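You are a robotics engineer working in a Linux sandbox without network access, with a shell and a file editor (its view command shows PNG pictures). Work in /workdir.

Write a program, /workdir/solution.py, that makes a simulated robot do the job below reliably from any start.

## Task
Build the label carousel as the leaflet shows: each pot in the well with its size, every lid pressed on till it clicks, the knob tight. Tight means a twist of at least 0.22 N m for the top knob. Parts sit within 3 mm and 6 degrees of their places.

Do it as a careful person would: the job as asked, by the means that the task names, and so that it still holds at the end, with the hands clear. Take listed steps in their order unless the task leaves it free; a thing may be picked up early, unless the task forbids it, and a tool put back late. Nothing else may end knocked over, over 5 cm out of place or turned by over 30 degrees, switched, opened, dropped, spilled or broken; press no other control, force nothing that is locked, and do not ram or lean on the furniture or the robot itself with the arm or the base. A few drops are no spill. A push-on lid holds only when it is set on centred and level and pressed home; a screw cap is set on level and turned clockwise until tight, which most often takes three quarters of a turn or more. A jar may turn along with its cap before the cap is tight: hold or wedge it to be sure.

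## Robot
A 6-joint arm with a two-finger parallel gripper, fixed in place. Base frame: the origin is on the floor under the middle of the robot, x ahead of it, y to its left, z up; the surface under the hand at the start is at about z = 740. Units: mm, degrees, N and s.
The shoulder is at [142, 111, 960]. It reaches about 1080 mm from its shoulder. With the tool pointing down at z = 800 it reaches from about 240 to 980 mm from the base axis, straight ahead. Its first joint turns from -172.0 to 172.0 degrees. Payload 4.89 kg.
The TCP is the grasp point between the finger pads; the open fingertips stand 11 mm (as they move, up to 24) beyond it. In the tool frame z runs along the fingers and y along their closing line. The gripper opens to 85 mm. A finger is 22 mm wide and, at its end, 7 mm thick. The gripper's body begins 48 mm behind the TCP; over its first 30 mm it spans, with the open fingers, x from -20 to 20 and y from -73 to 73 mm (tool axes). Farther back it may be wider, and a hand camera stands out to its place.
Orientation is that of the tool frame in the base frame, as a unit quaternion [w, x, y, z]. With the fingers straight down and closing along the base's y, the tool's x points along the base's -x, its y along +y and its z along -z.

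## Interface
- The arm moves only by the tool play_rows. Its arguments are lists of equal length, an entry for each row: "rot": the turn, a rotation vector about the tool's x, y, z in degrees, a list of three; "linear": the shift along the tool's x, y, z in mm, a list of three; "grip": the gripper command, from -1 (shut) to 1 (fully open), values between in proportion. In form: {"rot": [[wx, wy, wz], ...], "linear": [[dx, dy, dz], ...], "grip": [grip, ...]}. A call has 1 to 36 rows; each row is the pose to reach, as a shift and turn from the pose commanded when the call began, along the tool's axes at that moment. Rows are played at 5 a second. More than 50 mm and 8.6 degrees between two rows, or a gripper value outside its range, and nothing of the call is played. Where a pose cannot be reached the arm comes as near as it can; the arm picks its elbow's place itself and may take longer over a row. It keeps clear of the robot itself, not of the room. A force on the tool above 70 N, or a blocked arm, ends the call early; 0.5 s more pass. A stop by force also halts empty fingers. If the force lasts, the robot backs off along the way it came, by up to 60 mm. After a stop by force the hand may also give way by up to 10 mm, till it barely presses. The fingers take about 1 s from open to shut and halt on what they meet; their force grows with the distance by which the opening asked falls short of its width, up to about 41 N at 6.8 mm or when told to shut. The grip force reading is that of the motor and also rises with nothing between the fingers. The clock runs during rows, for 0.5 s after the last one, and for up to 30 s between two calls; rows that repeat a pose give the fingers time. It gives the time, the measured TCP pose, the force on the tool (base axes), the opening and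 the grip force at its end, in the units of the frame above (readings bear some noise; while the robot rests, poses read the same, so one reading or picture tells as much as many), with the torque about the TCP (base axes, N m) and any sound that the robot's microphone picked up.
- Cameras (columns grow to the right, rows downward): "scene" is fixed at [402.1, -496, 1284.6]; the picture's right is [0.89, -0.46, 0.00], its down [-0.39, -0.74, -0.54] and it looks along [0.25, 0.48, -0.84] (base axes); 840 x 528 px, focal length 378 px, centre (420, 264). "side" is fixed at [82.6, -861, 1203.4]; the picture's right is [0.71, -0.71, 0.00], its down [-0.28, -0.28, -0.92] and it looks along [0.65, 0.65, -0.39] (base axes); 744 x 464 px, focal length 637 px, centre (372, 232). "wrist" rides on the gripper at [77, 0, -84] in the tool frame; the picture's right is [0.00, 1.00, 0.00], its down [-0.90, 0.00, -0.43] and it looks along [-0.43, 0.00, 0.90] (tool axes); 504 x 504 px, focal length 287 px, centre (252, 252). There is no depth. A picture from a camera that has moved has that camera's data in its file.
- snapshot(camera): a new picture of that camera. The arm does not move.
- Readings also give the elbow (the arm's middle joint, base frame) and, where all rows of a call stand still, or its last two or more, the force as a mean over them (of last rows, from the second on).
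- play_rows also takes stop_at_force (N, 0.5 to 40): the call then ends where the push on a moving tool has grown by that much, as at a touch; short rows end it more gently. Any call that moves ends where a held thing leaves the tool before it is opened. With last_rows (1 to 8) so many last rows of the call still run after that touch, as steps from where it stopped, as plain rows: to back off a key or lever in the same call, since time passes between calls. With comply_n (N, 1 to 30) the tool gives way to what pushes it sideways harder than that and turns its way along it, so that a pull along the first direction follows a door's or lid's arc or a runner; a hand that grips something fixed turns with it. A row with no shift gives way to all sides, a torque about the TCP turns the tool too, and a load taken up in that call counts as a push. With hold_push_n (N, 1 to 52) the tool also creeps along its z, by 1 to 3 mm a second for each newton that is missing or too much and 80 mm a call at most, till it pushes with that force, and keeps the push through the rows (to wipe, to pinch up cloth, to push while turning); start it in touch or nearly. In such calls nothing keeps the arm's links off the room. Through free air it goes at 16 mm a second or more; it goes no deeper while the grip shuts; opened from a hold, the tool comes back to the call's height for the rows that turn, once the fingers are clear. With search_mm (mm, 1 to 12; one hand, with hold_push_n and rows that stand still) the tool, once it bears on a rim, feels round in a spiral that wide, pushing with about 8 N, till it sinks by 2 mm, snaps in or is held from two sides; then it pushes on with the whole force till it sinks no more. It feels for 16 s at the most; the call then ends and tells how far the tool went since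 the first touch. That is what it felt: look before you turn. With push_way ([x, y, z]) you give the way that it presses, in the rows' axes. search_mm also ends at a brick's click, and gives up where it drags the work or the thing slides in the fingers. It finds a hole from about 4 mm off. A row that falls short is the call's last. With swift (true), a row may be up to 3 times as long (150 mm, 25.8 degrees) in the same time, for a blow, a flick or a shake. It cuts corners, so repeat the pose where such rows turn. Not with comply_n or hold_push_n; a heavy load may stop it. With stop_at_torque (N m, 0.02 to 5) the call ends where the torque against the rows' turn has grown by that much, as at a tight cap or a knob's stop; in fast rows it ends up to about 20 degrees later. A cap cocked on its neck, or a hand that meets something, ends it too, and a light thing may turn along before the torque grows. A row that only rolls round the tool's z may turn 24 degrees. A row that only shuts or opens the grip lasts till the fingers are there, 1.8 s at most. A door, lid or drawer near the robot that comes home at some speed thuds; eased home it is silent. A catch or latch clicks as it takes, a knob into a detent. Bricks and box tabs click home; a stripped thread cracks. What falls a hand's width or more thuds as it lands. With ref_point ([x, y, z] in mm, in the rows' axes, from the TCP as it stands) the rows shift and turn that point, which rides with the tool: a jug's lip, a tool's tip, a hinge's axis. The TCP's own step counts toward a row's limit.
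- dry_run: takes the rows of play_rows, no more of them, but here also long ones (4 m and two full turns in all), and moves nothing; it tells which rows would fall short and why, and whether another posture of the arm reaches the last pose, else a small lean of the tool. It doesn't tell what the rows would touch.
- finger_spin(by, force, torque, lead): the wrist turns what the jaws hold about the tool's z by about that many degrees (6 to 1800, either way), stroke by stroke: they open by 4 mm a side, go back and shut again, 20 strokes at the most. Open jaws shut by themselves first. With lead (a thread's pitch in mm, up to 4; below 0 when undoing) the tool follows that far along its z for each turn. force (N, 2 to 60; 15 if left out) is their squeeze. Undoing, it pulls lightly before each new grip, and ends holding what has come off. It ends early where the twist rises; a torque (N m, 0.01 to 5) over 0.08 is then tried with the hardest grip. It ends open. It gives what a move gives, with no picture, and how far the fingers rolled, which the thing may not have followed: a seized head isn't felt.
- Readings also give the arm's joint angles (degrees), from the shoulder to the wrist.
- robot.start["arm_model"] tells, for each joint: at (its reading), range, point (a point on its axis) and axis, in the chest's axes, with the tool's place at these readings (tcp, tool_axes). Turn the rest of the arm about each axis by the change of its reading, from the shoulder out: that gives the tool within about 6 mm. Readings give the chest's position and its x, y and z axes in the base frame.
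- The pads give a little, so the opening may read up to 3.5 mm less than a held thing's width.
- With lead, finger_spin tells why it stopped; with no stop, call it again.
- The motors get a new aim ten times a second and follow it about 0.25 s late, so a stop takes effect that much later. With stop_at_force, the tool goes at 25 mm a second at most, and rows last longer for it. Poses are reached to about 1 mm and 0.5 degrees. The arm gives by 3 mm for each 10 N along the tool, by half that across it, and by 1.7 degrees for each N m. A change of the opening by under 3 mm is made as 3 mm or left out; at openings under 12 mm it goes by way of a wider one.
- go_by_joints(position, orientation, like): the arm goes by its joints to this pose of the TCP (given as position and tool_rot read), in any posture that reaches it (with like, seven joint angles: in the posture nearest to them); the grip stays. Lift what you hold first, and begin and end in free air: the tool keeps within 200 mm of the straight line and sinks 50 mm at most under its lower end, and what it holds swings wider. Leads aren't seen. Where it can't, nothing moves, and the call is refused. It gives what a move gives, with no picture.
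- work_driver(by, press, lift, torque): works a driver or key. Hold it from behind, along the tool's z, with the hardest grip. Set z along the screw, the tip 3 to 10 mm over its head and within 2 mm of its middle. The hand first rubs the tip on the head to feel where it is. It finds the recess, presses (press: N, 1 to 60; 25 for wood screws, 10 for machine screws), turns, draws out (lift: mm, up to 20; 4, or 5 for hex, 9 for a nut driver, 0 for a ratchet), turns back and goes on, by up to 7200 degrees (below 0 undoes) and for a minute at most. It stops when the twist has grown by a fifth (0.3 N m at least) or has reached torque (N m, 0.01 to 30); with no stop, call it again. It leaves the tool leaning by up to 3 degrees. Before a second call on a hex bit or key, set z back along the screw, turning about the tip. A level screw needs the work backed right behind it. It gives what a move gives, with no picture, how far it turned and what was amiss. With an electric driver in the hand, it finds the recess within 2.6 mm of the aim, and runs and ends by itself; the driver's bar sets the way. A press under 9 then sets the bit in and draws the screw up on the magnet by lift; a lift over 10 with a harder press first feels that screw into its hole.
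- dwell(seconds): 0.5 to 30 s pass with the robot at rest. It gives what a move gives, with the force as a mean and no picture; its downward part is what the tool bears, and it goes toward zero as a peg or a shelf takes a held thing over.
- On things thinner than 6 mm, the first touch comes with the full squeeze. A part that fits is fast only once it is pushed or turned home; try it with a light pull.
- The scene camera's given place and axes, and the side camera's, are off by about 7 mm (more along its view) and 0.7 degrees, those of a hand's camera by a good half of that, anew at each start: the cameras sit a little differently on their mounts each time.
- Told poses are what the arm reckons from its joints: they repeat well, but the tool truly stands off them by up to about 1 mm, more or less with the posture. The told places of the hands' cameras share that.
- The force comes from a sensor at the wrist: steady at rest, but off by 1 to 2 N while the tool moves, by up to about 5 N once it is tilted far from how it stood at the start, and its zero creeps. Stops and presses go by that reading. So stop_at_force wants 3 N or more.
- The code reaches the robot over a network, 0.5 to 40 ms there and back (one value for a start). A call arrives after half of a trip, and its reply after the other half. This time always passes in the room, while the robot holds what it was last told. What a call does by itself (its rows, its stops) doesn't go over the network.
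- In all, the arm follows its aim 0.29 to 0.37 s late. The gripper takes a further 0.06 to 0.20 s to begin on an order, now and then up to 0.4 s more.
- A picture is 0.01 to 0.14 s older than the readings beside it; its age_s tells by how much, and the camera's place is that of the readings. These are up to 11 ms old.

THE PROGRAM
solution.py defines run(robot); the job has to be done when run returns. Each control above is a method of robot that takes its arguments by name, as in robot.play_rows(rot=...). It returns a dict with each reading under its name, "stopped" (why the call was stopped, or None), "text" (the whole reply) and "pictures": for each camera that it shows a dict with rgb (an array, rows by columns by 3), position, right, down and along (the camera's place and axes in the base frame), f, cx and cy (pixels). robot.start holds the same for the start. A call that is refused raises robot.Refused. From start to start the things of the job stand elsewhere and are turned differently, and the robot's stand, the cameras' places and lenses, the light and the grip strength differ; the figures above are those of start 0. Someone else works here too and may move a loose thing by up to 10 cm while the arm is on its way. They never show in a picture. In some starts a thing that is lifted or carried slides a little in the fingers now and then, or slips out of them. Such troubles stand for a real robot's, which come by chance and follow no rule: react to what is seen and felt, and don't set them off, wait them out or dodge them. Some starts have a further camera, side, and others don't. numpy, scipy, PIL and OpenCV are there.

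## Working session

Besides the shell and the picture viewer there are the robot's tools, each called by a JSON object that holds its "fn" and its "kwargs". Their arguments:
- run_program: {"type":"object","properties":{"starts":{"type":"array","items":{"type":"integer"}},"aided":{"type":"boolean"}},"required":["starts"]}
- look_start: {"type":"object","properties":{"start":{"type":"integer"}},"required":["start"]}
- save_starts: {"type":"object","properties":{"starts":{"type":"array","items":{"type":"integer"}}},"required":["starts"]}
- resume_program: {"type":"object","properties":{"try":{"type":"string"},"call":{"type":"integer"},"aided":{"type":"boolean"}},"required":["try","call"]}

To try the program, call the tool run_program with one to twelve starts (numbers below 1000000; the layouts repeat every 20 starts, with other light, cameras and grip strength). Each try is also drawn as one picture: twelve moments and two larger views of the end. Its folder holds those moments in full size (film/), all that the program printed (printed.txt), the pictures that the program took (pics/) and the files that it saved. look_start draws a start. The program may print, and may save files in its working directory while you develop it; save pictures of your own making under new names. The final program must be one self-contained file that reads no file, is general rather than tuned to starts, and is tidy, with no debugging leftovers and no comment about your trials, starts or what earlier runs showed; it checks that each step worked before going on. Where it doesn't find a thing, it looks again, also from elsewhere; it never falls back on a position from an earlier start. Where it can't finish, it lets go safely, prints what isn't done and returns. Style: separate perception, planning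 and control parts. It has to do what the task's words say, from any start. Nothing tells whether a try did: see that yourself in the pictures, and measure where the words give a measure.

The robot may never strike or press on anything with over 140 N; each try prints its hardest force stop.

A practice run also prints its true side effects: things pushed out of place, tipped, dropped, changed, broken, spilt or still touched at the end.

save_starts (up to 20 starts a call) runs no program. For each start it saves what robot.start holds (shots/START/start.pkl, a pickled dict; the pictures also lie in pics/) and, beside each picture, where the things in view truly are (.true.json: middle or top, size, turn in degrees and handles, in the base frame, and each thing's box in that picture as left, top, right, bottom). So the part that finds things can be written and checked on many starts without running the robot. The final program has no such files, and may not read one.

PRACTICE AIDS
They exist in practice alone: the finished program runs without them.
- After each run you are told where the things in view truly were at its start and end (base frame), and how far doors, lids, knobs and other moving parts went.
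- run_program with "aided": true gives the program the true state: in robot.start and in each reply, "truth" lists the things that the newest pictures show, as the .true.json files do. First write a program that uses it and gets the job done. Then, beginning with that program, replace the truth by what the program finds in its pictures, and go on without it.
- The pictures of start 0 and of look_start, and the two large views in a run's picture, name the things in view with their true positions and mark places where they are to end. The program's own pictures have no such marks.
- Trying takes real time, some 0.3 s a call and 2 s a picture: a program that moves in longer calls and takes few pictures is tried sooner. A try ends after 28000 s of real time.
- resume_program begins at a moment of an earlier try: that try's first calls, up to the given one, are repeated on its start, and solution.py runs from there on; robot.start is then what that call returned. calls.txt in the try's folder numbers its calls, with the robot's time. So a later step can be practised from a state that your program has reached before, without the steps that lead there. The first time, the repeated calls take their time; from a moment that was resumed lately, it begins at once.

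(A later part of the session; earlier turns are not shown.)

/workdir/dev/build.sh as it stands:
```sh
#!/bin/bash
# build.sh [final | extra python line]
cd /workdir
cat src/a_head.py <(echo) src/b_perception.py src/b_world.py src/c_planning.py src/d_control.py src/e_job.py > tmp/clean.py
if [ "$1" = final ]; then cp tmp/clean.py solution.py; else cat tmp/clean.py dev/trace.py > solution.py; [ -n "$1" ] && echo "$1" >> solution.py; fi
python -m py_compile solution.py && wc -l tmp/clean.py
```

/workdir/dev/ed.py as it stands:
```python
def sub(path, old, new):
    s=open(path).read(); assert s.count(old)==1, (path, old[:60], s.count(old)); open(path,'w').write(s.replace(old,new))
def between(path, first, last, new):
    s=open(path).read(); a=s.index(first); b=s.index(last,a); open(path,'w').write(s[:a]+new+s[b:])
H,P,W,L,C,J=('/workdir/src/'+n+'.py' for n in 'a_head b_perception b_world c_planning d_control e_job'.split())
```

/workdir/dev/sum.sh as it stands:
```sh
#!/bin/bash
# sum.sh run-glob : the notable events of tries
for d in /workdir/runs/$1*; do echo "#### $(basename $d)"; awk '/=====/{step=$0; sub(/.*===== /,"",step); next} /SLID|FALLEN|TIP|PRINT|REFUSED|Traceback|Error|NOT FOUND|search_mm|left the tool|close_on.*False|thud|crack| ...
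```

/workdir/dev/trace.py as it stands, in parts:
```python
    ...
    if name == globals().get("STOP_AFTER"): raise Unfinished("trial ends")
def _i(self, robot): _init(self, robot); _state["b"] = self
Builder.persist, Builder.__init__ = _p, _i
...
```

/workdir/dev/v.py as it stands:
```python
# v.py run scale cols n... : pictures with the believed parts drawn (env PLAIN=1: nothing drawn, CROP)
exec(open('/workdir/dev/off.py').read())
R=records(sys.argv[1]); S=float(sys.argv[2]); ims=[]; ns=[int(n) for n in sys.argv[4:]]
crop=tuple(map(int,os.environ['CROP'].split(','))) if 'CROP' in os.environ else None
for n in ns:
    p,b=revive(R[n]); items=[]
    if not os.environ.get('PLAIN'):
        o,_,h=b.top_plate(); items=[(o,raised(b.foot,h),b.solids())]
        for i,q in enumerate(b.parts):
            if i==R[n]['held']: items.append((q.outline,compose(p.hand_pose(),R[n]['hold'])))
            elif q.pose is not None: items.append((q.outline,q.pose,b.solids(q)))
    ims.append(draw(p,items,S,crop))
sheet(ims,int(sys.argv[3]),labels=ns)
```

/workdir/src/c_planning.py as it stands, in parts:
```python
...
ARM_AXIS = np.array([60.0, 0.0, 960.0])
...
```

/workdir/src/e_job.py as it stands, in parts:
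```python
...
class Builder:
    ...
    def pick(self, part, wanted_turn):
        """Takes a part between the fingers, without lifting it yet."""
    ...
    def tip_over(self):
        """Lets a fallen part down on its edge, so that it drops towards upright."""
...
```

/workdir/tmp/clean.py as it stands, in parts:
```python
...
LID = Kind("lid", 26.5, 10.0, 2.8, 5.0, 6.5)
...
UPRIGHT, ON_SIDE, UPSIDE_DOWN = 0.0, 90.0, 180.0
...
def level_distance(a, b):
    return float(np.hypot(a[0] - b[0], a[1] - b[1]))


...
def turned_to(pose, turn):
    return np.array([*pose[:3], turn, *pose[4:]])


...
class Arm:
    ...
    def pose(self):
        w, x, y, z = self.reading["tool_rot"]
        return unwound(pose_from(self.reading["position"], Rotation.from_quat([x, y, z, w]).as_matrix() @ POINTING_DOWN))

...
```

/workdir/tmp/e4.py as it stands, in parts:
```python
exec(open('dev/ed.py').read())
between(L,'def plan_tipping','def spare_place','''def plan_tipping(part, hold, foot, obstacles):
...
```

View /workdir/runs/019_start25/film.png

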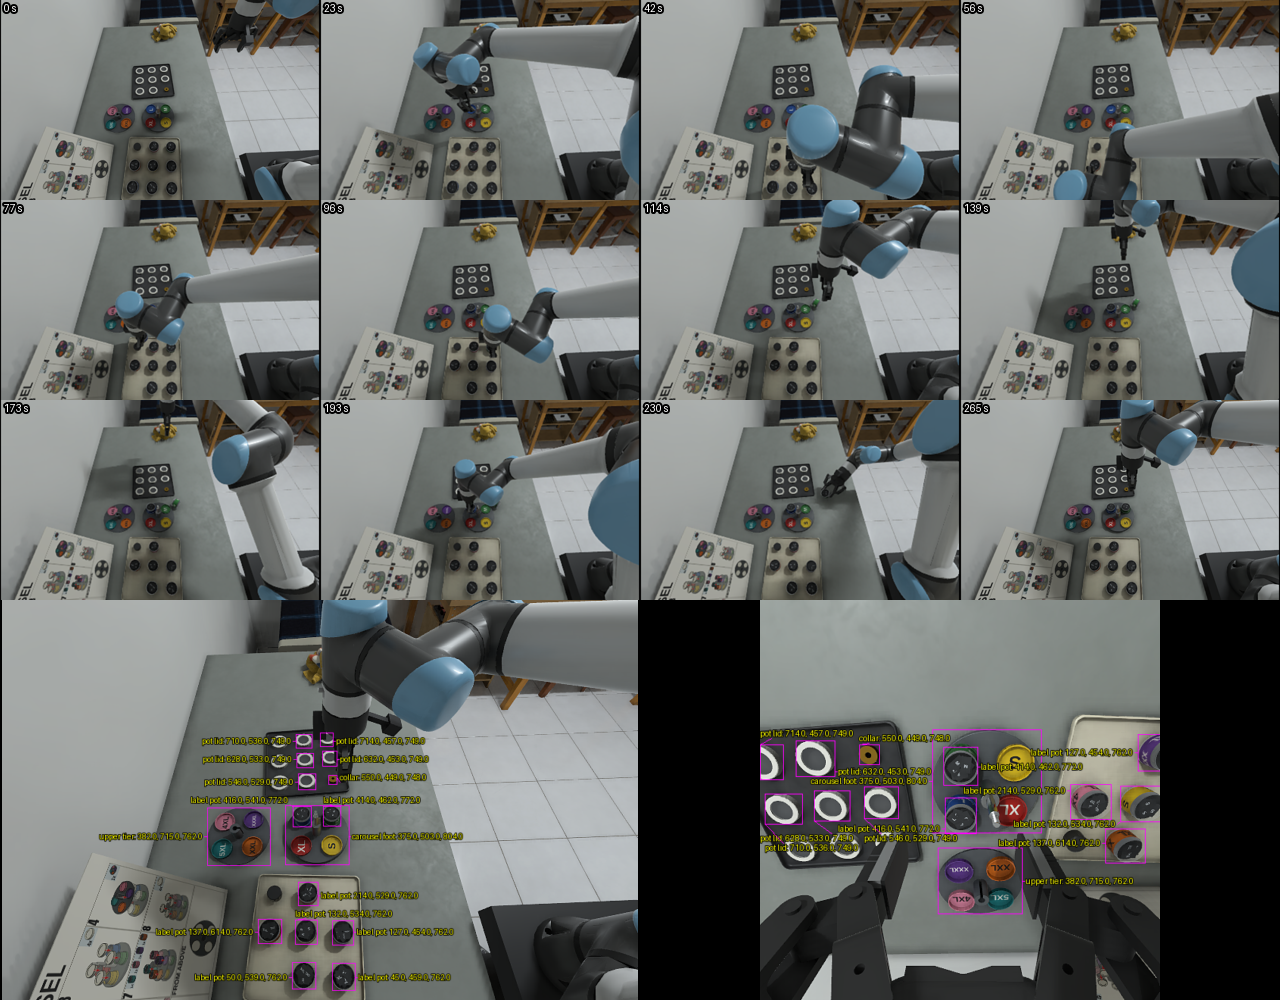

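```bash
cd /workdir && python - <<'E'
exec(open('dev/ed.py').read())
sub('dev/trace.py','def _i(self, robot):','''def _flip(b, part, times):
    real = globals()["plan_grasp"]
    def fake(p, obst, wanted, failed=()):
        q = copy(p)
        if p.upset == ON_SIDE: q.pose = turned_to(p.pose, p.pose[3] + 180)
        elif p.kind is LID: q.upset = UPSIDE_DOWN
        return real(q, obst, wanted, failed)
    globals()["plan_grasp"] = fake
    try:
        for i in range(times):
            b.pick(part, b.bench.foot[3]); b.tip_over()
    finally: globals()["plan_grasp"] = real
_steps = Builder.steps
def _s(b):
    s = _steps(b)
    if "FLIPTEST" not in globals(): return s
    d = dict(s); near = lambda: min(b.bench.lids, key=lambda l: 1e9 if l.pose is None or l.seat is not None else level_distance(l.pose, ARM_AXIS))
    return s[:2] + [("flip blue", lambda: _flip(b, b.bench.pots["blue"], 2)), ("blue pot", d["blue pot"]), ("flip lid", lambda: _flip(b, near(), 1)), ("lid of the blue pot", d["lid of the blue pot"])]
Builder.steps = _s
def _i(self, robot):''')
E
dev/build.sh 'FLIPTEST=1'
```

```text
1540 tmp/clean.py
```

{"fn": "run_program", "kwargs": {"starts": [21,23,26,28]}}

```text
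start 21: the program ran to its end; ended at 492 s after 232 calls; force stops 0; side effects: none; picture: runs/020_start21/film.png
truly, at the start (base frame, mm): carousel foot middle [545.0, -331.0, 804.0], turned -95.0 degrees; upper tier middle [762.0, -334.0, 762.0], turned -86.0 degrees; label pot middle [605.0, -85.0, 762.0], turned -109.0 degrees; label pot middle [525.0, -167.0, 762.0], turned -75.0 degrees; label pot middle [685.0, -3.0, 762.0], turned -90.0 degrees; label pot middle [525.0, -3.0, 762.0], turned -108.0 degrees; label pot middle [685.0, -85.0, 762.0], turned -94.0 degrees; label pot middle [525.0, -85.0, 762.0], turned -75.0 degrees; label pot middle [605.0, -167.0, 762.0], turned -106.0 degrees; label pot middle [605.0, -3.0, 762.0], turned -67.0 degrees; collar middle [525.0, -493.0, 748.0], turned -90.0 degrees; pot lid middle [525.0, -575.0, 749.0], turned 180.0 degrees; pot lid middle [525.0, -657.0, 749.0], turned 180.0 degrees; pot lid middle [605.0, -493.0, 749.0], turned 180.0 degrees; pot lid middle [605.0, -575.0, 749.0], turned 180.0 degrees; pot lid middle [605.0, -657.0, 749.0], turned 180.0 degrees
truly, at the end (base frame, mm): carousel foot middle [545.0, -331.0, 804.0], turned -95.0 degrees; upper tier middle [762.0, -334.0, 762.0], turned -86.0 degrees; label pot middle [605.0, -85.0, 762.0], turned -109.0 degrees; label pot middle [525.0, -167.0, 762.0], turned -75.0 degrees; label pot middle [580.0, -373.0, 772.0], turned -109.0 degrees; label pot middle [525.0, -3.0, 762.0], turned -108.0 degrees; label pot middle [685.0, -85.0, 762.0], turned -94.0 degrees; label pot middle [525.0, -85.0, 762.0], turned -75.0 degrees; label pot middle [605.0, -167.0, 762.0], turned -106.0 degrees; label pot middle [605.0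, -3.0, 762.0], turned -67.0 degrees; collar middle [525.0, -493.0, 748.0], turned -90.0 degrees; pot lid middle [525.0, -575.0, 749.0], turned -180.0 degrees; pot lid middle [525.0, -657.0, 749.0], turned -180.0 degrees; pot lid middle [395.0, -421.0, 745.0], turned -72.0 degrees; pot lid middle [605.0, -575.0, 749.0], turned -180.0 degrees; pot lid middle [605.0, -657.0, 749.0], turned -180.0 degrees
lid of the blue pot: the move was stopped (stopped in row 4: the held thing left the tool; the commanded pose is now the measured one)
lid of the blue pot: the move was stopped (stopped in row 4: the held thing left the tool; the commanded pose is now the measured one)
lid of the blue pot: the move was stopped (stopped in row 4: the held thing left the tool; the commanded pose is now the measured one)
lid of the blue pot: the move was stopped (stopped in row 4: the held thing left the tool; the commanded pose is now the measured one)
lid of the blue pot: the move was stopped (stopped in row 6: the held thing left the tool; the commanded pose is now the measured one)
lid of the blue pot: the move was stopped (stopped in row 4: the held thing left the tool; the commanded pose is now the measured one)
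lid of the blue pot: the move was stopped (stopped in row 5: the held thing left the tool; the commanded pose is now the measured one)
Stopped: 7 attempts failed. Not done: lid of the blue pot.
clock 492.3 calls 232 cpu 99

start 23: the program ran to its end; ended at 504 s after 244 calls; force stops 0; side effects: none; picture: runs/020_start23/film.png
truly, at the start (base frame, mm): carousel foot middle [613.0, -287.0, 804.0], turned -92.0 degrees; upper tier middle [820.0, -284.0, 762.0], turned -93.0 degrees; label pot middle [630.0, -30.0, 762.0], turned -114.0 degrees; label pot middle [543.0, -105.0, 762.0], turned -80.0 degrees; label pot middle [717.0, 44.0, 762.0], turned -95.0 degrees; label pot middle [557.0, 58.0, 762.0], turned -113.0 degrees; label pot middle [710.0, -37.0, 762.0], turned -99.0 degrees; label pot middle [550.0, -24.0, 762.0], turned -80.0 degrees; label pot middle [623.0, -112.0, 762.0], turned -111.0 degrees; label pot middle [637.0, 51.0, 762.0], turned -72.0 degrees; collar middle [591.0, -442.0, 748.0], turned -90.0 degrees; pot lid middle [592.0, -524.0, 749.0], turned -180.0 degrees; pot lid middle [592.0, -606.0, 749.0], turned -180.0 degrees; pot lid middle [671.0, -442.0, 749.0], turned -180.0 degrees; pot lid middle [672.0, -524.0, 749.0], turned -180.0 degrees; pot lid middle [672.0, -606.0, 749.0], turned -180.0 degrees
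truly, at the end (base frame, mm): carousel foot middle [613.0, -287.0, 804.0], turned -92.0 degrees; upper tier middle [820.0, -284.0, 762.0], turned -93.0 degrees; label pot middle [630.0, -30.0, 762.0], turned -114.0 degrees; label pot middle [543.0, -105.0, 762.0], turned -80.0 degrees; label pot middle [651.0, -327.0, 772.0], turned -147.0 degrees; label pot middle [557.0, 58.0, 762.0], turned -113.0 degrees; label pot middle [710.0, -37.0, 762.0], turned -99.0 degrees; label pot middle [550.0, -23.0, 762.0], turned -80.0 degrees; label pot middle [623.0, -112.0, 762.0], turned -111.0 degrees; label pot middle [637.0, 51.0, 762.0], turned -72.0 degrees; collar middle [591.0, -442.0, 748.0], turned -90.0 degrees; pot lid middle [472.0, -392.0, 745.0], turned -141.0 degrees; pot lid middle [592.0, -606.0, 749.0], turned -180.0 degrees; pot lid middle [671.0, -442.0, 749.0], turned -180.0 degrees; pot lid middle [672.0, -524.0, 749.0], turned -180.0 degrees; pot lid middle [672.0, -606.0, 749.0], turned -180.0 degrees
lid of the blue pot: the move was stopped (stopped in row 5: the held thing left the tool; the commanded pose is now the measured one)
lid of the blue pot: the move was stopped (stopped in row 10: the held thing left the tool; the commanded pose is now the measured one)
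lid of the blue pot: the move was stopped (stopped in row 5: the held thing left the tool; the commanded pose is now the measured one)
lid of the blue pot: the move was stopped (stopped in row 10: the held thing left the tool; the commanded pose is now the measured one)
lid of the blue pot: the move was stopped (stopped in row 7: the held thing left the tool; the commanded pose is now the measured one)
lid of the blue pot: the move was stopped (stopped in row 7: the held thing left the tool; the commanded pose is now the measured one)
lid of the blue pot: the move was stopped (stopped in row 9: the held thing left the tool; the commanded pose is now the measured one)
Stopped: 7 attempts failed. Not done: lid of the blue pot.
clock 504.5 calls 244 cpu 93

start 26: the program ran to its end; ended at 1027 s after 456 calls; force stops 0; side effects: none; picture: runs/020_start26/film.png
truly, at the start (base frame, mm): carousel foot middle [588.0, -389.0, 804.0], turned -86.0 degrees; upper tier middle [807.0, -370.0, 762.0], turned -88.0 degrees; label pot middle [655.0, -135.0, 762.0], turned -109.0 degrees; label pot middle [575.0, -217.0, 762.0], turned -75.0 degrees; label pot middle [735.0, -53.0, 762.0], turned -90.0 degrees; label pot middle [575.0, -53.0, 762.0], turned -108.0 degrees; label pot middle [735.0, -135.0, 762.0], turned -94.0 degrees; label pot middle [575.0, -135.0, 762.0], turned -75.0 degrees; label pot middle [655.0, -217.0, 762.0], turned -106.0 degrees; label pot middle [655.0, -53.0, 762.0], turned -67.0 degrees; collar middle [575.0, -543.0, 748.0], turned -90.0 degrees; pot lid middle [575.0, -625.0, 749.0], turned 180.0 degrees; pot lid middle [575.0, -707.0, 749.0], turned 180.0 degrees; pot lid middle [655.0, -543.0, 749.0], turned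 180.0 degrees; pot lid middle [655.0, -625.0, 749.0], turned 180.0 degrees; pot lid middle [655.0, -707.0, 749.0], turned 180.0 degrees
truly, at the end (base frame, mm): carousel foot middle [588.0, -389.0, 804.0], turned -86.0 degrees; upper tier middle [807.0, -370.0, 762.0], turned -88.0 degrees; label pot middle [655.0, -135.0, 762.0], turned -109.0 degrees; label pot middle [575.0, -217.0, 762.0], turned -75.0 degrees; label pot middle [630.0, -427.0, 772.0], turned -164.0 degrees; label pot middle [575.0, -53.0, 762.0], turned -108.0 degrees; label pot middle [735.0, -135.0, 762.0], turned -94.0 degrees; label pot middle [575.0, -135.0, 762.0], turned -75.0 degrees; label pot middle [655.0, -217.0, 762.0], turned -106.0 degrees; label pot middle [655.0, -53.0, 762.0], turned -67.0 degrees; collar middle [575.0, -543.0, 748.0], turned -90.0 degrees; pot lid middle [575.0, -625.0, 749.0], turned 180.0 degrees; pot lid middle [575.0, -707.0, 749.0], turned 180.0 degrees; pot lid middle [460.0, -513.0, 745.0], turned 117.0 degrees; pot lid middle [655.0, -625.0, 749.0], turned 180.0 degrees; pot lid middle [655.0, -707.0, 749.0], turned 180.0 degrees
flip blue: the blue pot could not be found
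lid of the blue pot: the move was stopped (stopped in row 9: the held thing left the tool; the commanded pose is now the measured one)
lid of the blue pot: the lid could not be taken upright
lid of the blue pot: the lid could not be taken upright
lid of the blue pot: the move was stopped (stopped in row 11: the held thing left the tool; the commanded pose is now the measured one)
lid of the blue pot: the move was stopped (stopped in row 11: the held thing left the tool; the commanded pose is now the measured one)
lid of the blue pot: the move was stopped (stopped in row 4: the held thing left the tool; the commanded pose is now the measured one)
lid of the blue pot: the move was stopped (stopped in row 5: the held thing left the tool; the commanded pose is now the measured one)
Stopped: 7 attempts failed. Not done: lid of the blue pot.
clock 1027.3 calls 456 cpu 223

start 28: the program ran to its end; ended at 1087 s after 429 calls; force stops 0; side effects: none; picture: runs/020_start28/film.png
truly, at the start (base frame, mm): carousel foot middle [427.0, 539.0, 804.0], turned 2.0 degrees; upper tier middle [429.0, 751.0, 762.0], turned 4.0 degrees; label pot middle [185.0, 605.0, 762.0], turned -19.0 degrees; label pot middle [267.0, 525.0, 762.0], turned 15.0 degrees; label pot middle [103.0, 685.0, 762.0], turned 0.0 degrees; label pot middle [103.0, 525.0, 762.0], turned -18.0 degrees; label pot middle [185.0, 685.0, 762.0], turned -4.0 degrees; label pot middle [185.0, 525.0, 762.0], turned 15.0 degrees; label pot middle [267.0, 605.0, 762.0], turned -16.0 degrees; label pot middle [103.0, 605.0, 762.0], turned 23.0 degrees; collar middle [587.0, 527.0, 748.0], turned -4.0 degrees; pot lid middle [669.0, 521.0, 749.0], turned -94.0 degrees; pot lid middle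 [750.0, 516.0, 749.0], turned -94.0 degrees; pot lid middle [592.0, 607.0, 749.0], turned -94.0 degrees; pot lid middle [674.0, 601.0, 749.0], turned -94.0 degrees; pot lid middle [756.0, 596.0, 749.0], turned -94.0 degrees
truly, at the end (base frame, mm): carousel foot middle [427.0, 539.0, 804.0], turned 2.0 degrees; upper tier middle [429.0, 751.0, 762.0], turned 4.0 degrees; label pot middle [185.0, 605.0, 762.0], turned -19.0 degrees; label pot middle [267.0, 525.0, 762.0], turned 15.0 degrees; label pot middle [466.0, 581.0, 772.0], turned -27.0 degrees; label pot middle [103.0, 525.0, 762.0], turned -18.0 degrees; label pot middle [117.0, 672.0, 762.0], turned -4.0 degrees; label pot middle [185.0, 525.0, 762.0], turned 15.0 degrees; label pot middle [267.0, 605.0, 762.0], turned -16.0 degrees; label pot middle [103.0, 605.0, 762.0], turned 23.0 degrees; collar middle [587.0, 527.0, 748.0], turned -4.0 degrees; pot lid middle [565.0, 401.0, 745.0], turned -118.0 degrees; pot lid middle [750.0, 516.0, 749.0], turned -94.0 degrees; pot lid middle [592.0, 607.0, 749.0], turned -94.0 degrees; pot lid middle [674.0, 601.0, 749.0], turned -94.0 degrees; pot lid middle [756.0, 596.0, 749.0], turned -94.0 degrees
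flip blue: the blue pot could not be found
flip blue: the blue pot could not be found
lid of the blue pot: the move was stopped (stopped in row 4: the held thing left the tool; the commanded pose is now the measured one)
lid of the blue pot: the move was stopped (stopped in row 5: the held thing left the tool; the commanded pose is now the measured one)
lid of the blue pot: the move was stopped (stopped in row 8: the held thing left the tool; the commanded pose is now the measured one)
lid of the blue pot: the lid could not be found
lid of the blue pot: the lid could not be found
lid of the blue pot: the lid could not be found
lid of the blue pot: the lid could not be found
Stopped: 7 attempts failed. Not done: lid of the blue pot.
clock 1087.3 calls 429 cpu 424
```

```bash
cd /workdir && sed -n '/===== flip lid/,$p' runs/020_start21/log.txt | cut -c1-200 | grep -v "snap wrist" | head -64; dev/sum.sh 020_start26 170 | grep -v "NOT FOUND" | head -40
```

```text
[ 94  197.0] ===== flip lid
[ 95  199.2]   play n7  [ 556.6 -487.6  893.7   -5.2    0.     0. ] F [-0.56, -1.6, 0.23] Tz 0.01 gap 60.4 0.1
[ 96  199.2] update unsure:  (0.1s)
[ 96  199.2] plan_grasp lid at [ 604.3 -492.4  743.9    0.     0.     0. ] -> [ 597.2 -485.2  768.9  -45.2  -31.9  -31.7] open 63.0 room 5.2 (0.0s)
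[ 97  203.1]   play n15  [ 597.2 -485.1  790.3  -45.2  -31.9  -31.7] F [1.37, -2.29, -0.33] Tz 0.02 gap 63.2 0.1
[ 98  203.1] fit <measure> pics[96, 98] [ 604.3 -492.5  743.9    0.    -0.9   -0.2] d[ 0.  -0.1 -0.   0.  -0.9 -0.2] s0.56 (0.0s)
[ 98  203.1] fit <measure> pics[96, 98] [ 604.3 -492.4  744.     0.     0.     0. ] d[-0.1  0.1  0.   0.   0.   0. ] s0.54 (0.0s)
[ 98  203.1] fit <measure> pics[98] [ 604.1 -492.5  744.     0.     0.     0. ] d[-0.2 -0.   0.   0.   0.   0. ] s0.13 (0.0s)
[ 99  206.7]   play n14  [ 572.8 -425.2  943.6  -65.     0.3   -0. ] F [-1.07, -1.46, 0.14] Tz 0.01 gap 63.2 0.1
[100  206.7] search lid upset 0.0 [ 576.9 -480.   744.1    0.     0.     0. ] s0.91 levels 1 (0.3s)
[100  206.7] update unsure:  (0.4s)
[100  206.7] plan_grasp lid at [ 576.9 -480.   744.1    0.     0.     0. ] -> [ 583.3 -472.1  769.1 -128.8  -35.1   28.2] open 60.0 room 3.6 (0.0s)
[101  211.7]   play n19  [ 583.8 -472.4  790.5 -128.8  -35.    28.2] F [0.92, -2.1, -0.29] Tz -0.2 gap 60.4 0.0
[102  211.7] fit <measure> pics[100, 102] [ 577.1 -480.7  743.     0.    -0.5    0.4] d[ 0.2 -0.7 -1.1  0.  -0.5  0.4] s0.91 (0.0s)
[102  211.7] fit <measure> pics[100, 102] [ 577.1 -479.9  744.     0.     0.     0. ] d[0.  0.8 0.  0.  0.  0. ] s0.67 (0.0s)
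[102  211.7] fit <measure> pics[102] [ 578.2 -478.6  744.     0.     0.     0. ] d[1.1 1.2 0.  0.  0.  0. ] s0.64 (0.0s)
[103  214.2]   play n9 {'stop_at_force': 4.0} [ 584.8 -470.6  769.1 -128.9  -34.9   28.1] F [1.53, -1.5, -0.36] Tz -0.22 gap 60.4 0.0
[104  215.5]   play n1  [ 584.8 -470.6  769.4 -128.8  -35.    28.2] F [1.56, -1.06, 0.21] Tz -0.19 gap 50.8 21.2
[105  215.5] fit <close_on> pics[105] [ 580.3 -476.4  744.     0.     0.     0. ] d[2.1 2.3 0.  0.  0.  0. ] s0.67 (0.0s)
[105  215.5] fit <pose_in_hand> pics[105] [ -9.    0.1 -27.3   0.   -0.   43.9] d[ 3.4 -0.3 -4.4  0.  -0.  -0.9] s0.67 (0.0s)
[105  215.5] close_on lid True hold [-12.4   0.4 -22.8   0.   -0.   44.8] (0.1s)
[105  215.5] plan_tipping TIP lid upset 0.0 hold [-12.4   0.4 -22.8   0.   -0.   44.8] -> [ 362.1 -448.3  765.2 -143.1   42.   -56. ] (0.0s)
[106  218.9]   play n13  [ 453.5 -457.3  809.5 -137.6   10.2  -21.7] F [0.6, -1.6, -0.2] Tz 0.11 gap 50.8 20.8
[107  221.9]   play n12  [ 362.1 -447.9  779.8 -143.1   42.3  -56. ] F [1.54, -4.0, -1.05] Tz 0.55 gap 50.8 20.9
[108  224.0]   play n16 {'stop_at_force': 4.0} [ 362.2 -447.7  768.7 -143.1   42.2  -56.1] F [1.3, -3.2, -0.3] Tz 0.47 gap 50.8 21.0 stopped in row 8: the force on the tool changed by as much as was a
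[109  225.3]   play n1  [ 362.2 -447.7  768.8 -143.1   42.2  -56.1] F [1.32, -3.25, -0.16] Tz 0.44 gap 62.7 0.2
[110  227.0]   play n5  [ 362.5 -447.8  829.1 -143.1   42.   -56. ] F [1.75, -3.59, -0.27] Tz 0.55 gap 62.7 0.0
[110  227.0] ===== lid of the blue pot
[111  230.7]   play n15  [ 345.4 -438.2  863.2  -66.5   18.5  -24.6] F [0.1, -2.0, -1.0] Tz 0.11 gap 62.7 0.0
[112  234.1]   play n14  [ 332.1 -431.3  890.1   -5.     0.     0.1] F [-0.54, -1.18, -0.38] Tz -0.01 gap 62.7 0.0
[113  234.1] update unsure: lid (0.2s)
[113  234.1] search lid upset 0.0 [ 366.3 -442.2  739.     0.    -2.6  -14.2] s0.77 levels 9 (2.2s)
[113  234.1] search lid upset 180.0 [ 365.8 -442.3  740.3    0.    -0.7   -3.9] s1.00 levels 9 (2.8s)
[113  234.1] search_fallen FALLEN lid upset 180.0 [ 365.8 -442.3  740.3    0.    -0.7   -3.9] (4.9s)
[113  234.1] plan_grasp lid at [ 365.8 -442.3  740.3    0.    -0.7   -3.9] -> [ 360.6 -432.5  764.9  -71.2  -43.2  -18.7] open 63.0 room 84.3 (0.0s)
[114  243.9]   play n19  [ 360.7 -432.9  786.2  -71.4  -43.3  -18.8] F [2.3, -2.67, -0.34] Tz -0.15 gap 62.7 0.1
[115  243.9] fit <measure> pics[113, 115] [ 365.4 -442.2  739.8    0.    -0.3   -0.6] d[-0.4  0.1 -0.5  0.   0.3  3.3] s0.68 (0.0s)
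[115  243.9] fit <measure> pics[113, 115] [ 365.2 -442.   740.     0.     0.     0. ] d[-0.2  0.2  0.   0.   0.   0. ] s0.65 (0.0s)
[115  243.9] fit <measure> pics[115] [ 364.9 -441.4  740.     0.     0.     0. ] d[-0.3  0.6  0.   0.   0.   0. ] s0.56 (0.0s)
[115  243.9] plan_grasp lid at [ 364.9 -441.4  740.     0.     0.     0. ] -> [ 361.4 -431.9  765.   -69.8  -42.2  -15.5] open 63.0 room 82.2 (0.0s)
[116  245.3]   play n3  [ 361.2 -432.3  786.   -70.   -42.3  -15.3] F [1.92, -2.47, -0.35] Tz -0.16 gap 62.7 0.1
[117  245.3] fit <measure> pics[113, 117] [ 365.3 -442.3  740.9    0.    -2.3   -1.5] d[ 0.4 -0.9  0.9  0.  -2.3 -1.5] s0.73 (0.0s)
[117  245.3] fit <measure> pics[113, 117] [ 365.2 -442.1  740.     0.     0.     0. ] d[-0.1  0.2  0.   0.   0.   0. ] s0.65 (0.0s)
[117  245.3] fit <measure> pics[117] [ 365.  -441.8  740.     0.     0.     0. ] d[-0.3  0.3  0.   0.   0.   0. ] s0.51 (0.0s)
[118  247.8]   play n9 {'stop_at_force': 4.0} [ 361.9 -432.2  765.4  -70.   -42.3  -15.3] F [1.46, -2.53, -0.64] Tz -0.07 gap 62.7 0.2
[119  249.8]   play n1  [ 361.8 -432.1  767.   -70.   -42.6  -15.4] F [1.23, -1.7, 2.79] Tz -0.08 gap 49.6 19.6
[120  249.8] fit <close_on> pics[120] [ 365.5 -444.4  740.     0.     0.     0. ] d[ 0.5 -2.6  0.   0.   0.   0. ] s0.40 (0.0s)
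[120  249.8] fit <pose_in_hand> pics[120] [ -8.5   0.2 -30.2   0.    0.2  45.5] d[ 3.  -0.2 -3.6  0.   0.   0.3] s0.47 (0.0s)
[120  249.8] close_on lid True hold [-11.5   0.5 -26.6   0.    0.2  45.2] (0.1s)
[120  249.8] plan_tipping TIP lid upset 180.0 hold [-11.5   0.5 -26.6   0.    0.2  45.2] -> [ 359.5 -450.2  767.4 -143.1   42.   -56. ] (0.0s)
[121  251.6]   play n12  [ 360.5 -436.5  771.2  -82.8  -27.7  -22.3] F [0.7, -0.2, 3.5] Tz -0.06 gap 46.4 0.3 stopped in row 4: the held thing left the tool; the commanded pose is now the measured one
[121  251.6] PRINT lid of the blue pot: the move was stopped (stopped in row 4: the held thing left the tool; the commanded pose is now the measured one)
[122  256.1]   play n19  [ 486.4 -324.7  909.3   -5.     0.1   -0.1] F [-0.55, -0.87, -0.73] Tz 0.0 gap 85.2 0.0
[123  256.1] fit <track_carousel> pics[123] [ 544.3 -330.4  740.    -5.2    0.     0. ] d[-0.1 -0.1  0.  -0.   0.   0. ] s0.88 (0.0s)
[124  258.2]   play n7  [ 322.7 -434.7  889.3   -5.2    0.1   -0.1] F [-0.58, -1.24, -0.28] Tz 0.01 gap 85.2 0.1
[125  258.2] update unsure: lid (0.1s)
[125  258.2] search lid upset 180.0 [ 372.7 -452.7  740.8    0.    -0.4   -3.4] s0.95 levels 9 (2.7s)
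[125  258.2] search_fallen FALLEN lid upset 180.0 [ 372.7 -452.7  740.8    0.    -0.4   -3.4] (5.2s)
[125  258.2] plan_grasp lid at [ 372.7 -452.7  740.8    0.    -0.4   -3.4] -> [ 367.7 -443.   765.5  -70.7  -42.8  -18.5] open 63.0 room 75.5 (0.0s)
[126  268.0]   play n19  [ 368.  -443.5  786.3  -70.6  -43.1  -18.6] F [1.43, -2.06, -0.29] Tz -0.09 gap 63.2 0.0
[127  268.0] fit <measure> pics[125, 127] [ 372.4 -452.7  739.8    0.    -0.    -0.1] d[-0.3 -0.  -1.   0.   0.4  3.3] s0.65 (0.0s)
[127  268.0] fit <measure> pics[125, 127] [ 372.2 -452.6  740.     0.     0.     0. ] d[-0.1  0.2  0.   0.   0.   0. ] s0.65 (0.0s)
[127  268.0] fit <measure> pics[127] [ 372.  -452.3  740.     0.     0.     0. ] d[-0.2  0.3  0.   0.   0.   0. ] s0.55 (0.0s)
[127  268.0] plan_grasp lid at [ 372.  -452.3  740.     0.     0.     0. ] -> [ 368.5 -442.8  765.   -69.5  -42.2  -15.7] open 63.0 room 73.0 (0.0s)
#### 020_start26
finding the parts: [ 18   28.2] fit <find_plate> pics[18] [ 806.1 -370.6  741.1    2.3    0.     0. ] d[ 2.1 -0.8  0.9  2.3  0.   0. ] s0.35 (0.0s)
finding the parts: [ 20   35.5] fit <find_plate> pics[20] [ 806.2 -370.2  741.2    2.1    0.     0. ] d[ 0.5 -1.9  1.   2.1  0.   0. ] s0.90 (0.0s)
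flip blue: [ 29   51.8] plan_tipping TIP blue pot upset 0.0 hold [ -0.   -0.6 -37.6   0.    0.   -0. ] -> [ 429.5 -531.7  778.6 -140.7   39.3  -47.9] (0.0s)
flip blue: [ 37   74.6] search_fallen FALLEN blue pot upset 90.0 [ 430.9 -529.8  739.9   39.5    3.9    4.4] (5.4s)
flip blue: [ 46  101.6] search_fallen FALLEN blue pot upset 90.0 [ 432.9 -532.2  739.1   39.5   -2.5   -0.1] (5.3s)
flip blue: [ 58  136.8] search_fallen FALLEN blue pot upset 90.0 [ 431.9 -532.3  740.1   40.6   -1.6    0.9] (5.8s)
flip blue: [ 86  212.9] PRINT flip blue: the blue pot could not be found
flip blue: [ 90  222.3] search_fallen FALLEN blue pot upset 90.0 [ 431.6 -529.8  739.5   39.6    4.2    4. ] (4.7s)
flip blue: [ 99  246.4] search_fallen FALLEN blue pot upset 90.0 [ 434.7 -533.6  738.8   39.6   -6.3   -3.7] (5.2s)
flip blue: [109  274.7] search_fallen FALLEN blue pot upset 90.0 [ 432.6 -532.9  739.8   40.6   -2.6   -0.4] (5.4s)
flip blue: [117  293.1] plan_tipping TIP blue pot upset 90.0 hold [ -0.5  -0.5 -37.5  -0.    0.1   0.2] -> [ 432.7 -528.9  775.8 -140.7   39.3  -47.9] (0.0s)
flip blue: [124  308.4] search_fallen FALLEN blue pot upset 180.0 [ 444.4 -523.8  737.8    0.    -0.9   -0.8] (5.3s)
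flip blue: [129  322.2] plan_tipping TIP blue pot upset 180.0 hold [ -0.6  -0.4 -37.6  -0.   -0.4   1.4] -> [ 429.2 -531.4  778.4 -140.7   39.3  -47.9] (0.0s)
blue pot: [136  339.0] search_fallen FALLEN blue pot upset 90.0 [ 424.8 -533.6  739.   218.9    3.1    3.7] (5.6s)
blue pot: [143  355.8] search_fallen FALLEN blue pot upset 90.0 [ 424.9 -517.3  756.5   42.7   13.    -2.3] (5.5s)
blue pot: [147  368.3] search_fallen FALLEN blue pot upset 90.0 [ 427.5 -537.9  740.2  219.6   -7.4   -4.5] (5.4s)
blue pot: [153  386.0] plan_tipping TIP blue pot upset 90.0 hold [ -0.3  -0.1 -37.8  -0.1   0.    1.3] -> [ 432.5 -528.5  776.5 -140.7   39.3  -47.9] (0.0s)
flip lid: [181  434.7] plan_tipping TIP lid upset 0.0 hold [-12.2  -0.2 -23.5  -0.    0.1  45. ] -> [ 425.7 -534.2  765.8 -140.7   44.4  -54.1] (0.0s)
lid of the blue pot: [189  454.6] search_fallen FALLEN lid upset 180.0 [ 433.1 -534.2  741.5    0.    -0.1   -2.8] (4.5s)
lid of the blue pot: [196  469.7] plan_tipping TIP lid upset 180.0 hold [-11.1  -0.3 -24.3   0.    0.3  45. ] -> [ 425.6 -534.4  767.1 -140.7   44.4  -54.1] (0.0s)
lid of the blue pot: [197  472.6]   play n12  [ 427.1 -527.7  773.7  -96.7   -6.8  -32.6] F [0.1, -1.1, 3.4] Tz 0.08 gap 44.8 0.1 stopped in row 9: the held thing left th
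lid of the blue pot: [197  472.6] PRINT lid of the blue pot: the move was stopped (stopped in row 9: the held thing left the tool; the commanded pose is now the measured 
lid of the blue pot: [202  480.3] search_fallen FALLEN lid upset 180.0 [ 446.9 -531.8  740.7    0.     0.    -3.4] (4.7s)
lid of the blue pot: [206  492.4] search_fallen FALLEN lid upset 180.0 [ 463.2 -474.7  741.8    0.    -1.3   -2.3] (4.8s)
lid of the blue pot: [213  505.3] plan_tipping TIP lid upset 180.0 hold [-10.5  -0.1 -24.8  -0.   -0.2  45. ] -> [ 425.2 -534.5  767.9 -140.7   44.4  -54.1] (0.0s)
lid of the blue pot: [221  523.8] search_fallen FALLEN lid upset 180.0 [ 466.6 -500.4  741.4    0.     0.5   -2.6] (4.1s)
lid of the blue pot: [228  537.9] plan_tipping TIP lid upset 180.0 hold [-10.   -0.2 -24.5   0.    0.2  45. ] -> [ 425.6 -534.3  768.2 -140.7   44.4  -54.1] (0.0s)
lid of the blue pot: [236  556.8] search_fallen FALLEN lid upset 180.0 [ 467.5 -503.8  741.6    0.     0.3   -3.3] (3.9s)
lid of the blue pot: [243  571.1] plan_tipping TIP lid upset 180.0 hold [-10.5   0.  -24.5   0.   -0.   44.9] -> [ 425.4 -534.2  767.8 -140.7   44.4  -54.1] (0.0s)
lid of the blue pot: [251  589.8] search_fallen FALLEN lid upset 180.0 [ 465.2 -499.9  742.1    0.     0.4   -2.9] (3.9s)
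lid of the blue pot: [258  604.3] plan_tipping TIP lid upset 180.0 hold [-11.2  -0.5 -24.3   0.   -0.2  45.2] -> [ 425.7 -534.6  767.1 -140.7   44.4  -54.1] (0.0s)
lid of the blue pot: [263  615.7] PRINT lid of the blue pot: the lid could not be taken upright
lid of the blue pot: [268  625.0] search_fallen FALLEN lid upset 180.0 [ 459.5 -508.2  741.3    0.     0.5   -2.8] (4.1s)
lid of the blue pot: [275  639.7] plan_tipping TIP lid upset 180.0 hold [-10.9  -0.3 -23.8  -0.   -0.1  45. ] -> [ 426.  -534.1  767.2 -140.7   44.4  -54.1] (0.0s)
lid of the blue pot: [283  658.2] search_fallen FALLEN lid upset 180.0 [ 463.9 -504.2  741.7    0.     0.4   -2.7] (4.0s)
lid of the blue pot: [290  672.0] plan_tipping TIP lid upset 180.0 hold [-10.3  -0.2 -24.3  -0.   -0.   45. ] -> [ 425.7 -534.2  767.9 -140.7   44.4  -54.1] (0.0s)
lid of the blue pot: [298  690.6] search_fallen FALLEN lid upset 180.0 [ 465.9 -499.5  742.     0.     0.1   -0.9] (3.9s)
lid of the blue pot: [303  703.6] plan_tipping TIP lid upset 180.0 hold [-10.   -0.3 -24.8   0.   -1.   45.3] -> [ 425.4 -534.5  768.4 -140.7   44.4  -54.1] (0.0s)
lid of the blue pot: [311  722.1] search_fallen FALLEN lid upset 180.0 [ 459.7 -509.4  741.2    0.     0.1   -3.3] (4.0s)
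```

```bash
cd /workdir && sed -n '/===== blue pot/,/^\[153/p' runs/020_start26/log.txt | cut -c1-170 | grep -v "snap wrist\|play"; python dev/v.py runs/020_start21 1 3 96 98 115 && cp tmp/a.png tmp/a1.png; python dev/v.py runs/020_start26 1 3 139 145 150; python - <<'E'
import cv2,numpy as np
cv2.imwrite('/workdir/tmp/a.png',np.vstack([cv2.imread('/workdir/tmp/a1.png'),cv2.imread('/workdir/tmp/a.png')]))
E
```

```text
[133  332.0] ===== blue pot
[136  339.0] update unsure: blue pot (0.4s)
[136  339.0] search blue pot upset 90.0 [ 424.8 -533.6  739.   218.9    3.1    3.7] s0.93 levels 9 (0.6s)
[136  339.0] search_fallen FALLEN blue pot upset 90.0 [ 424.8 -533.6  739.   218.9    3.1    3.7] (5.6s)
[136  339.0] plan_grasp blue pot at [ 424.8 -533.6  739.   218.9    3.1    3.7] -> [ 427.2 -535.6  776.5 -141.1    3.1    3.7] open 60.0 room 100.0 (0.0s)
[139  351.0] fit <measure> pics[136, 139] [ 426.1 -535.   740.5  219.    -0.8   -0.9] d[ 1.3 -1.4  1.5  0.1 -3.9 -4.5] s0.94 (0.0s)
[139  351.0] fit <measure> pics[136, 139] [ 425.7 -534.6  740.2  219.1    0.     0. ] d[-0.4  0.3  0.   0.1  0.   0. ] s0.93 (0.0s)
[139  351.0] fit <measure> pics[139] [ 425.6 -534.6  740.2  219.     0.     0. ] d[-0.1  0.   0.  -0.   0.   0. ] s0.93 (0.0s)
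[139  351.0] plan_grasp blue pot at [ 425.6 -534.6  740.2  219.     0.     0. ] -> [ 425.6 -534.6  777.7 -141.     0.     0. ] open 60.0 room 100.0 (0.0s)
[141  352.4] fit <measure> pics[136, 141] [ 426.9 -536.   740.6  219.2   -3.9   -3.2] d[ 1.2 -1.4  0.4  0.2 -3.9 -3.2] s0.94 (0.1s)
[141  352.4] fit <measure> pics[136, 141] [ 427.1 -536.1  740.6  219.5   -3.9   -3.2] d[ 0.2 -0.1  0.   0.2  0.   0. ] s0.93 (0.0s)
[141  352.4] fit <measure> pics[141] [ 427.1 -535.9  740.6  219.3   -3.9   -3.2] d[-0.   0.2  0.  -0.2  0.   0. ] s0.94 (0.0s)
[143  355.8] update unsure: blue pot (0.1s)
[143  355.8] search blue pot upset 90.0 [ 424.9 -517.3  756.5   42.7   13.    -2.3] s0.71 levels 9 (0.7s)
[143  355.8] search_fallen FALLEN blue pot upset 90.0 [ 424.9 -517.3  756.5   42.7   13.    -2.3] (5.5s)
[143  355.8] plan_grasp blue pot at [ 424.9 -517.3  756.5   42.7   13.    -2.3] -> [ 423.4 -525.8  793.    42.7   13.    -2.3] open 60.0 room 100.0 (0.0s)
[145  365.9] fit <measure> pics[143, 145] [ 425.7 -520.4  751.6   43.6   13.9   -0.3] d[ 0.8 -3.1 -4.9  0.8  0.9  2. ] s0.41 (0.0s)
[145  365.9] fit <measure> pics[143, 145] [ 425.7 -520.4  751.6   43.6   13.9   -0.3] d[-0. -0.  0. -0.  0.  0.] s0.41 (0.0s)
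[145  365.9] fit <measure> pics[145] [ 425.6 -520.5  751.6   43.6   13.9   -0.3] d[-0.  -0.1  0.   0.1  0.   0. ] s0.06 (0.0s)
[147  368.3] update unsure: blue pot (0.1s)
[147  368.3] search blue pot upset 90.0 [ 427.5 -537.9  740.2  219.6   -7.4   -4.5] s0.93 levels 9 (0.7s)
[147  368.3] search_fallen FALLEN blue pot upset 90.0 [ 427.5 -537.9  740.2  219.6   -7.4   -4.5] (5.4s)
[147  368.3] plan_grasp blue pot at [ 427.5 -537.9  740.2  219.6   -7.4   -4.5] -> [ 424.6 -533.   777.3 -140.4   -7.4   -4.5] open 60.0 room 100.0 (0.0s)
[150  381.2] fit <measure> pics[147, 150] [ 428.  -537.3  740.   219.5   -6.6   -5.6] d[ 0.5  0.6 -0.2 -0.1  0.8 -1. ] s0.94 (0.0s)
[150  381.2] fit <measure> pics[147, 150] [ 428.  -537.3  740.   219.6   -6.6   -5.6] d[-0.  0.  0.  0.  0.  0.] s0.94 (0.0s)
[150  381.2] fit <measure> pics[150] [ 428.  -537.2  740.   219.5   -6.6   -5.6] d[-0.   0.   0.  -0.1  0.   0. ] s0.94 (0.0s)
```

View /workdir/tmp/a.png

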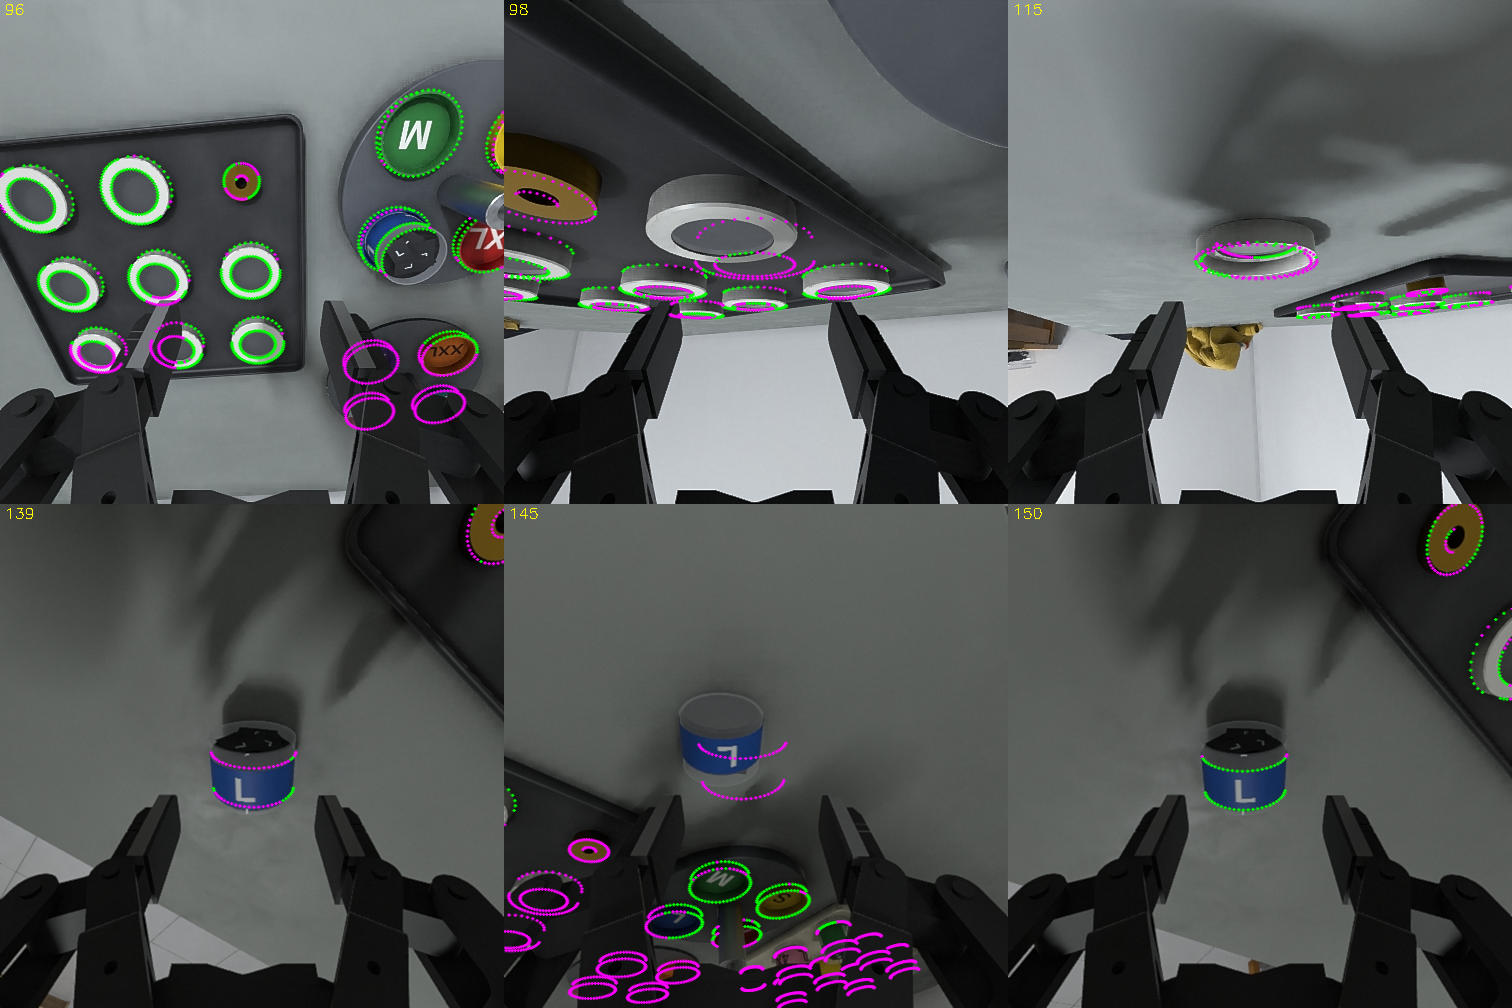

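```bash
cd /workdir && grep -n "PRINT\|TIP\|FALLEN" runs/020_start28/log.txt | cut -c1-150 | sed -n '20,44p'; sed -n '/^\[30[0-9] /p' runs/020_start28/log.txt | cut -c1-150 | head -20
```

```text
459:[210  525.4] PRINT lid of the blue pot: the move was stopped (stopped in row 4: the held thing left the tool; the commanded pose is now the measur
468:[214  532.0] search_fallen FALLEN lid upset 180.0 [565.  386.4 740.1   0.    3.2   0.2] (4.4s)
487:[221  546.8] plan_tipping TIP lid upset 180.0 hold [-10.7  -0.  -25.4  -0.   -0.4  45.1] -> [565.8 369.9 767.4 -49.1  52.9  45.8] (0.0s)
489:[222  548.8] PRINT lid of the blue pot: the move was stopped (stopped in row 5: the held thing left the tool; the commanded pose is now the measur
498:[226  555.4] search_fallen FALLEN lid upset 180.0 [563.9 393.5 740.4   0.    2.9  -0.2] (4.5s)
537:[243  588.4] plan_tipping TIP lid upset 180.0 hold [-11.    1.3 -24.6  -0.   -0.2  45. ] -> [564.4 369.6 766.7 -49.1  52.9  45.8] (0.0s)
539:[244  590.7] PRINT lid of the blue pot: the move was stopped (stopped in row 8: the held thing left the tool; the commanded pose is now the measur
548:[248  597.5] search_fallen FALLEN lid upset 180.0 [564.  400.8 740.    0.    3.3   0.1] (4.4s)
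610:[276  663.1] search_fallen FALLEN lid upset 180.0 [565.  400.3 742.3   0.   -0.4   2.4] (4.3s)
639:[288  701.8] search_fallen FALLEN lid upset 0.0 [187.2 699.5 755.8   0.    3.    2.7] (5.9s)
656:[294  722.4] PRINT lid of the blue pot: the lid could not be found
688:[310  790.2] search_fallen FALLEN lid upset 0.0 [ 91.4 578.9 798.2   0.   -3.5   0.5] (5.8s)
708:[318  817.7] search_fallen FALLEN lid upset 180.0 [564.3 400.9 739.3   0.    2.7  -2.3] (5.2s)
752:[336  858.5] PRINT lid of the blue pot: the lid could not be found
835:[374  926.4] search_fallen FALLEN lid upset 0.0 [123.7 641.1 798.    0.   -4.2  -1.3] (5.1s)
855:[382  951.5] PRINT lid of the blue pot: the lid could not be found
867:[388  971.5] search_fallen FALLEN lid upset 0.0 [223.7 530.3 812.1   0.    2.1   6.6] (4.8s)
904:[404 1028.2] search_fallen FALLEN lid upset 180.0 [564.5 400.8 739.4   0.    2.6  -2.4] (5.0s)
934:[416 1056.1] search_fallen FALLEN lid upset 0.0 [499.1 571.1 811.2   0.    0.3  -8.8] (4.2s)
946:[420 1066.4] search_fallen FALLEN lid upset 180.0 [563.3 400.6 739.3   0.    0.9   3.2] (4.8s)
968:[428 1084.9] PRINT lid of the blue pot: the lid could not be found
969:[428 1084.9] PRINT Stopped: 7 attempts failed. Not done: lid of the blue pot.
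[300  743.8]   snap wrist
[300  743.8] update unsure: orange pot,lid (0.7s)
[300  743.8] search_fallen lid NOT FOUND wide (6.1s)
[301  754.4]   play n16  [245.  653.4 956.  141.4   0.3  -0.1] F [-0.6, -0.22, -0.04] Tz -0.01 gap 85.3 0.1
[302  754.4]   snap wrist
[302  754.4] update unsure: lid (0.4s)
[302  754.4] search_fallen lid NOT FOUND wide (6.4s)
[303  763.5]   play n9  [125.3 590.4 969.5  91.6   0.    0. ] F [-0.19, -0.25, 0.08] Tz -0.01 gap 85.3 0.0
[304  763.5]   snap wrist
[304  763.5] update unsure: teal pot,lid (0.6s)
[304  763.5] search_fallen lid NOT FOUND wide (5.9s)
[305  771.5]   play n5  [177.7 501.9 969.5  91.6  -0.    0.2] F [0.1, -0.75, 0.13] Tz -0.01 gap 85.3 0.2
[306  771.5]   snap wrist
[306  771.5] update unsure: purple pot,lid (0.6s)
[306  771.5] search_fallen lid NOT FOUND wide (5.7s)
[307  780.5]   play n10  [423.1 663.9 969.2  91.6  -0.    0.2] F [-0.03, -0.07, 0.0] Tz -0.02 gap 85.3 0.0
[308  780.5]   snap wrist
[308  780.5] update unsure: purple pot,lid (0.6s)
[308  780.5] search_fallen lid NOT FOUND wide (6.0s)
[309  790.2]   play n13  [  8.3 477.5 969.3  91.6   0.    0. ] F [-0.63, -0.3, -0.14] Tz -0.01 gap 85.3 0.1
```

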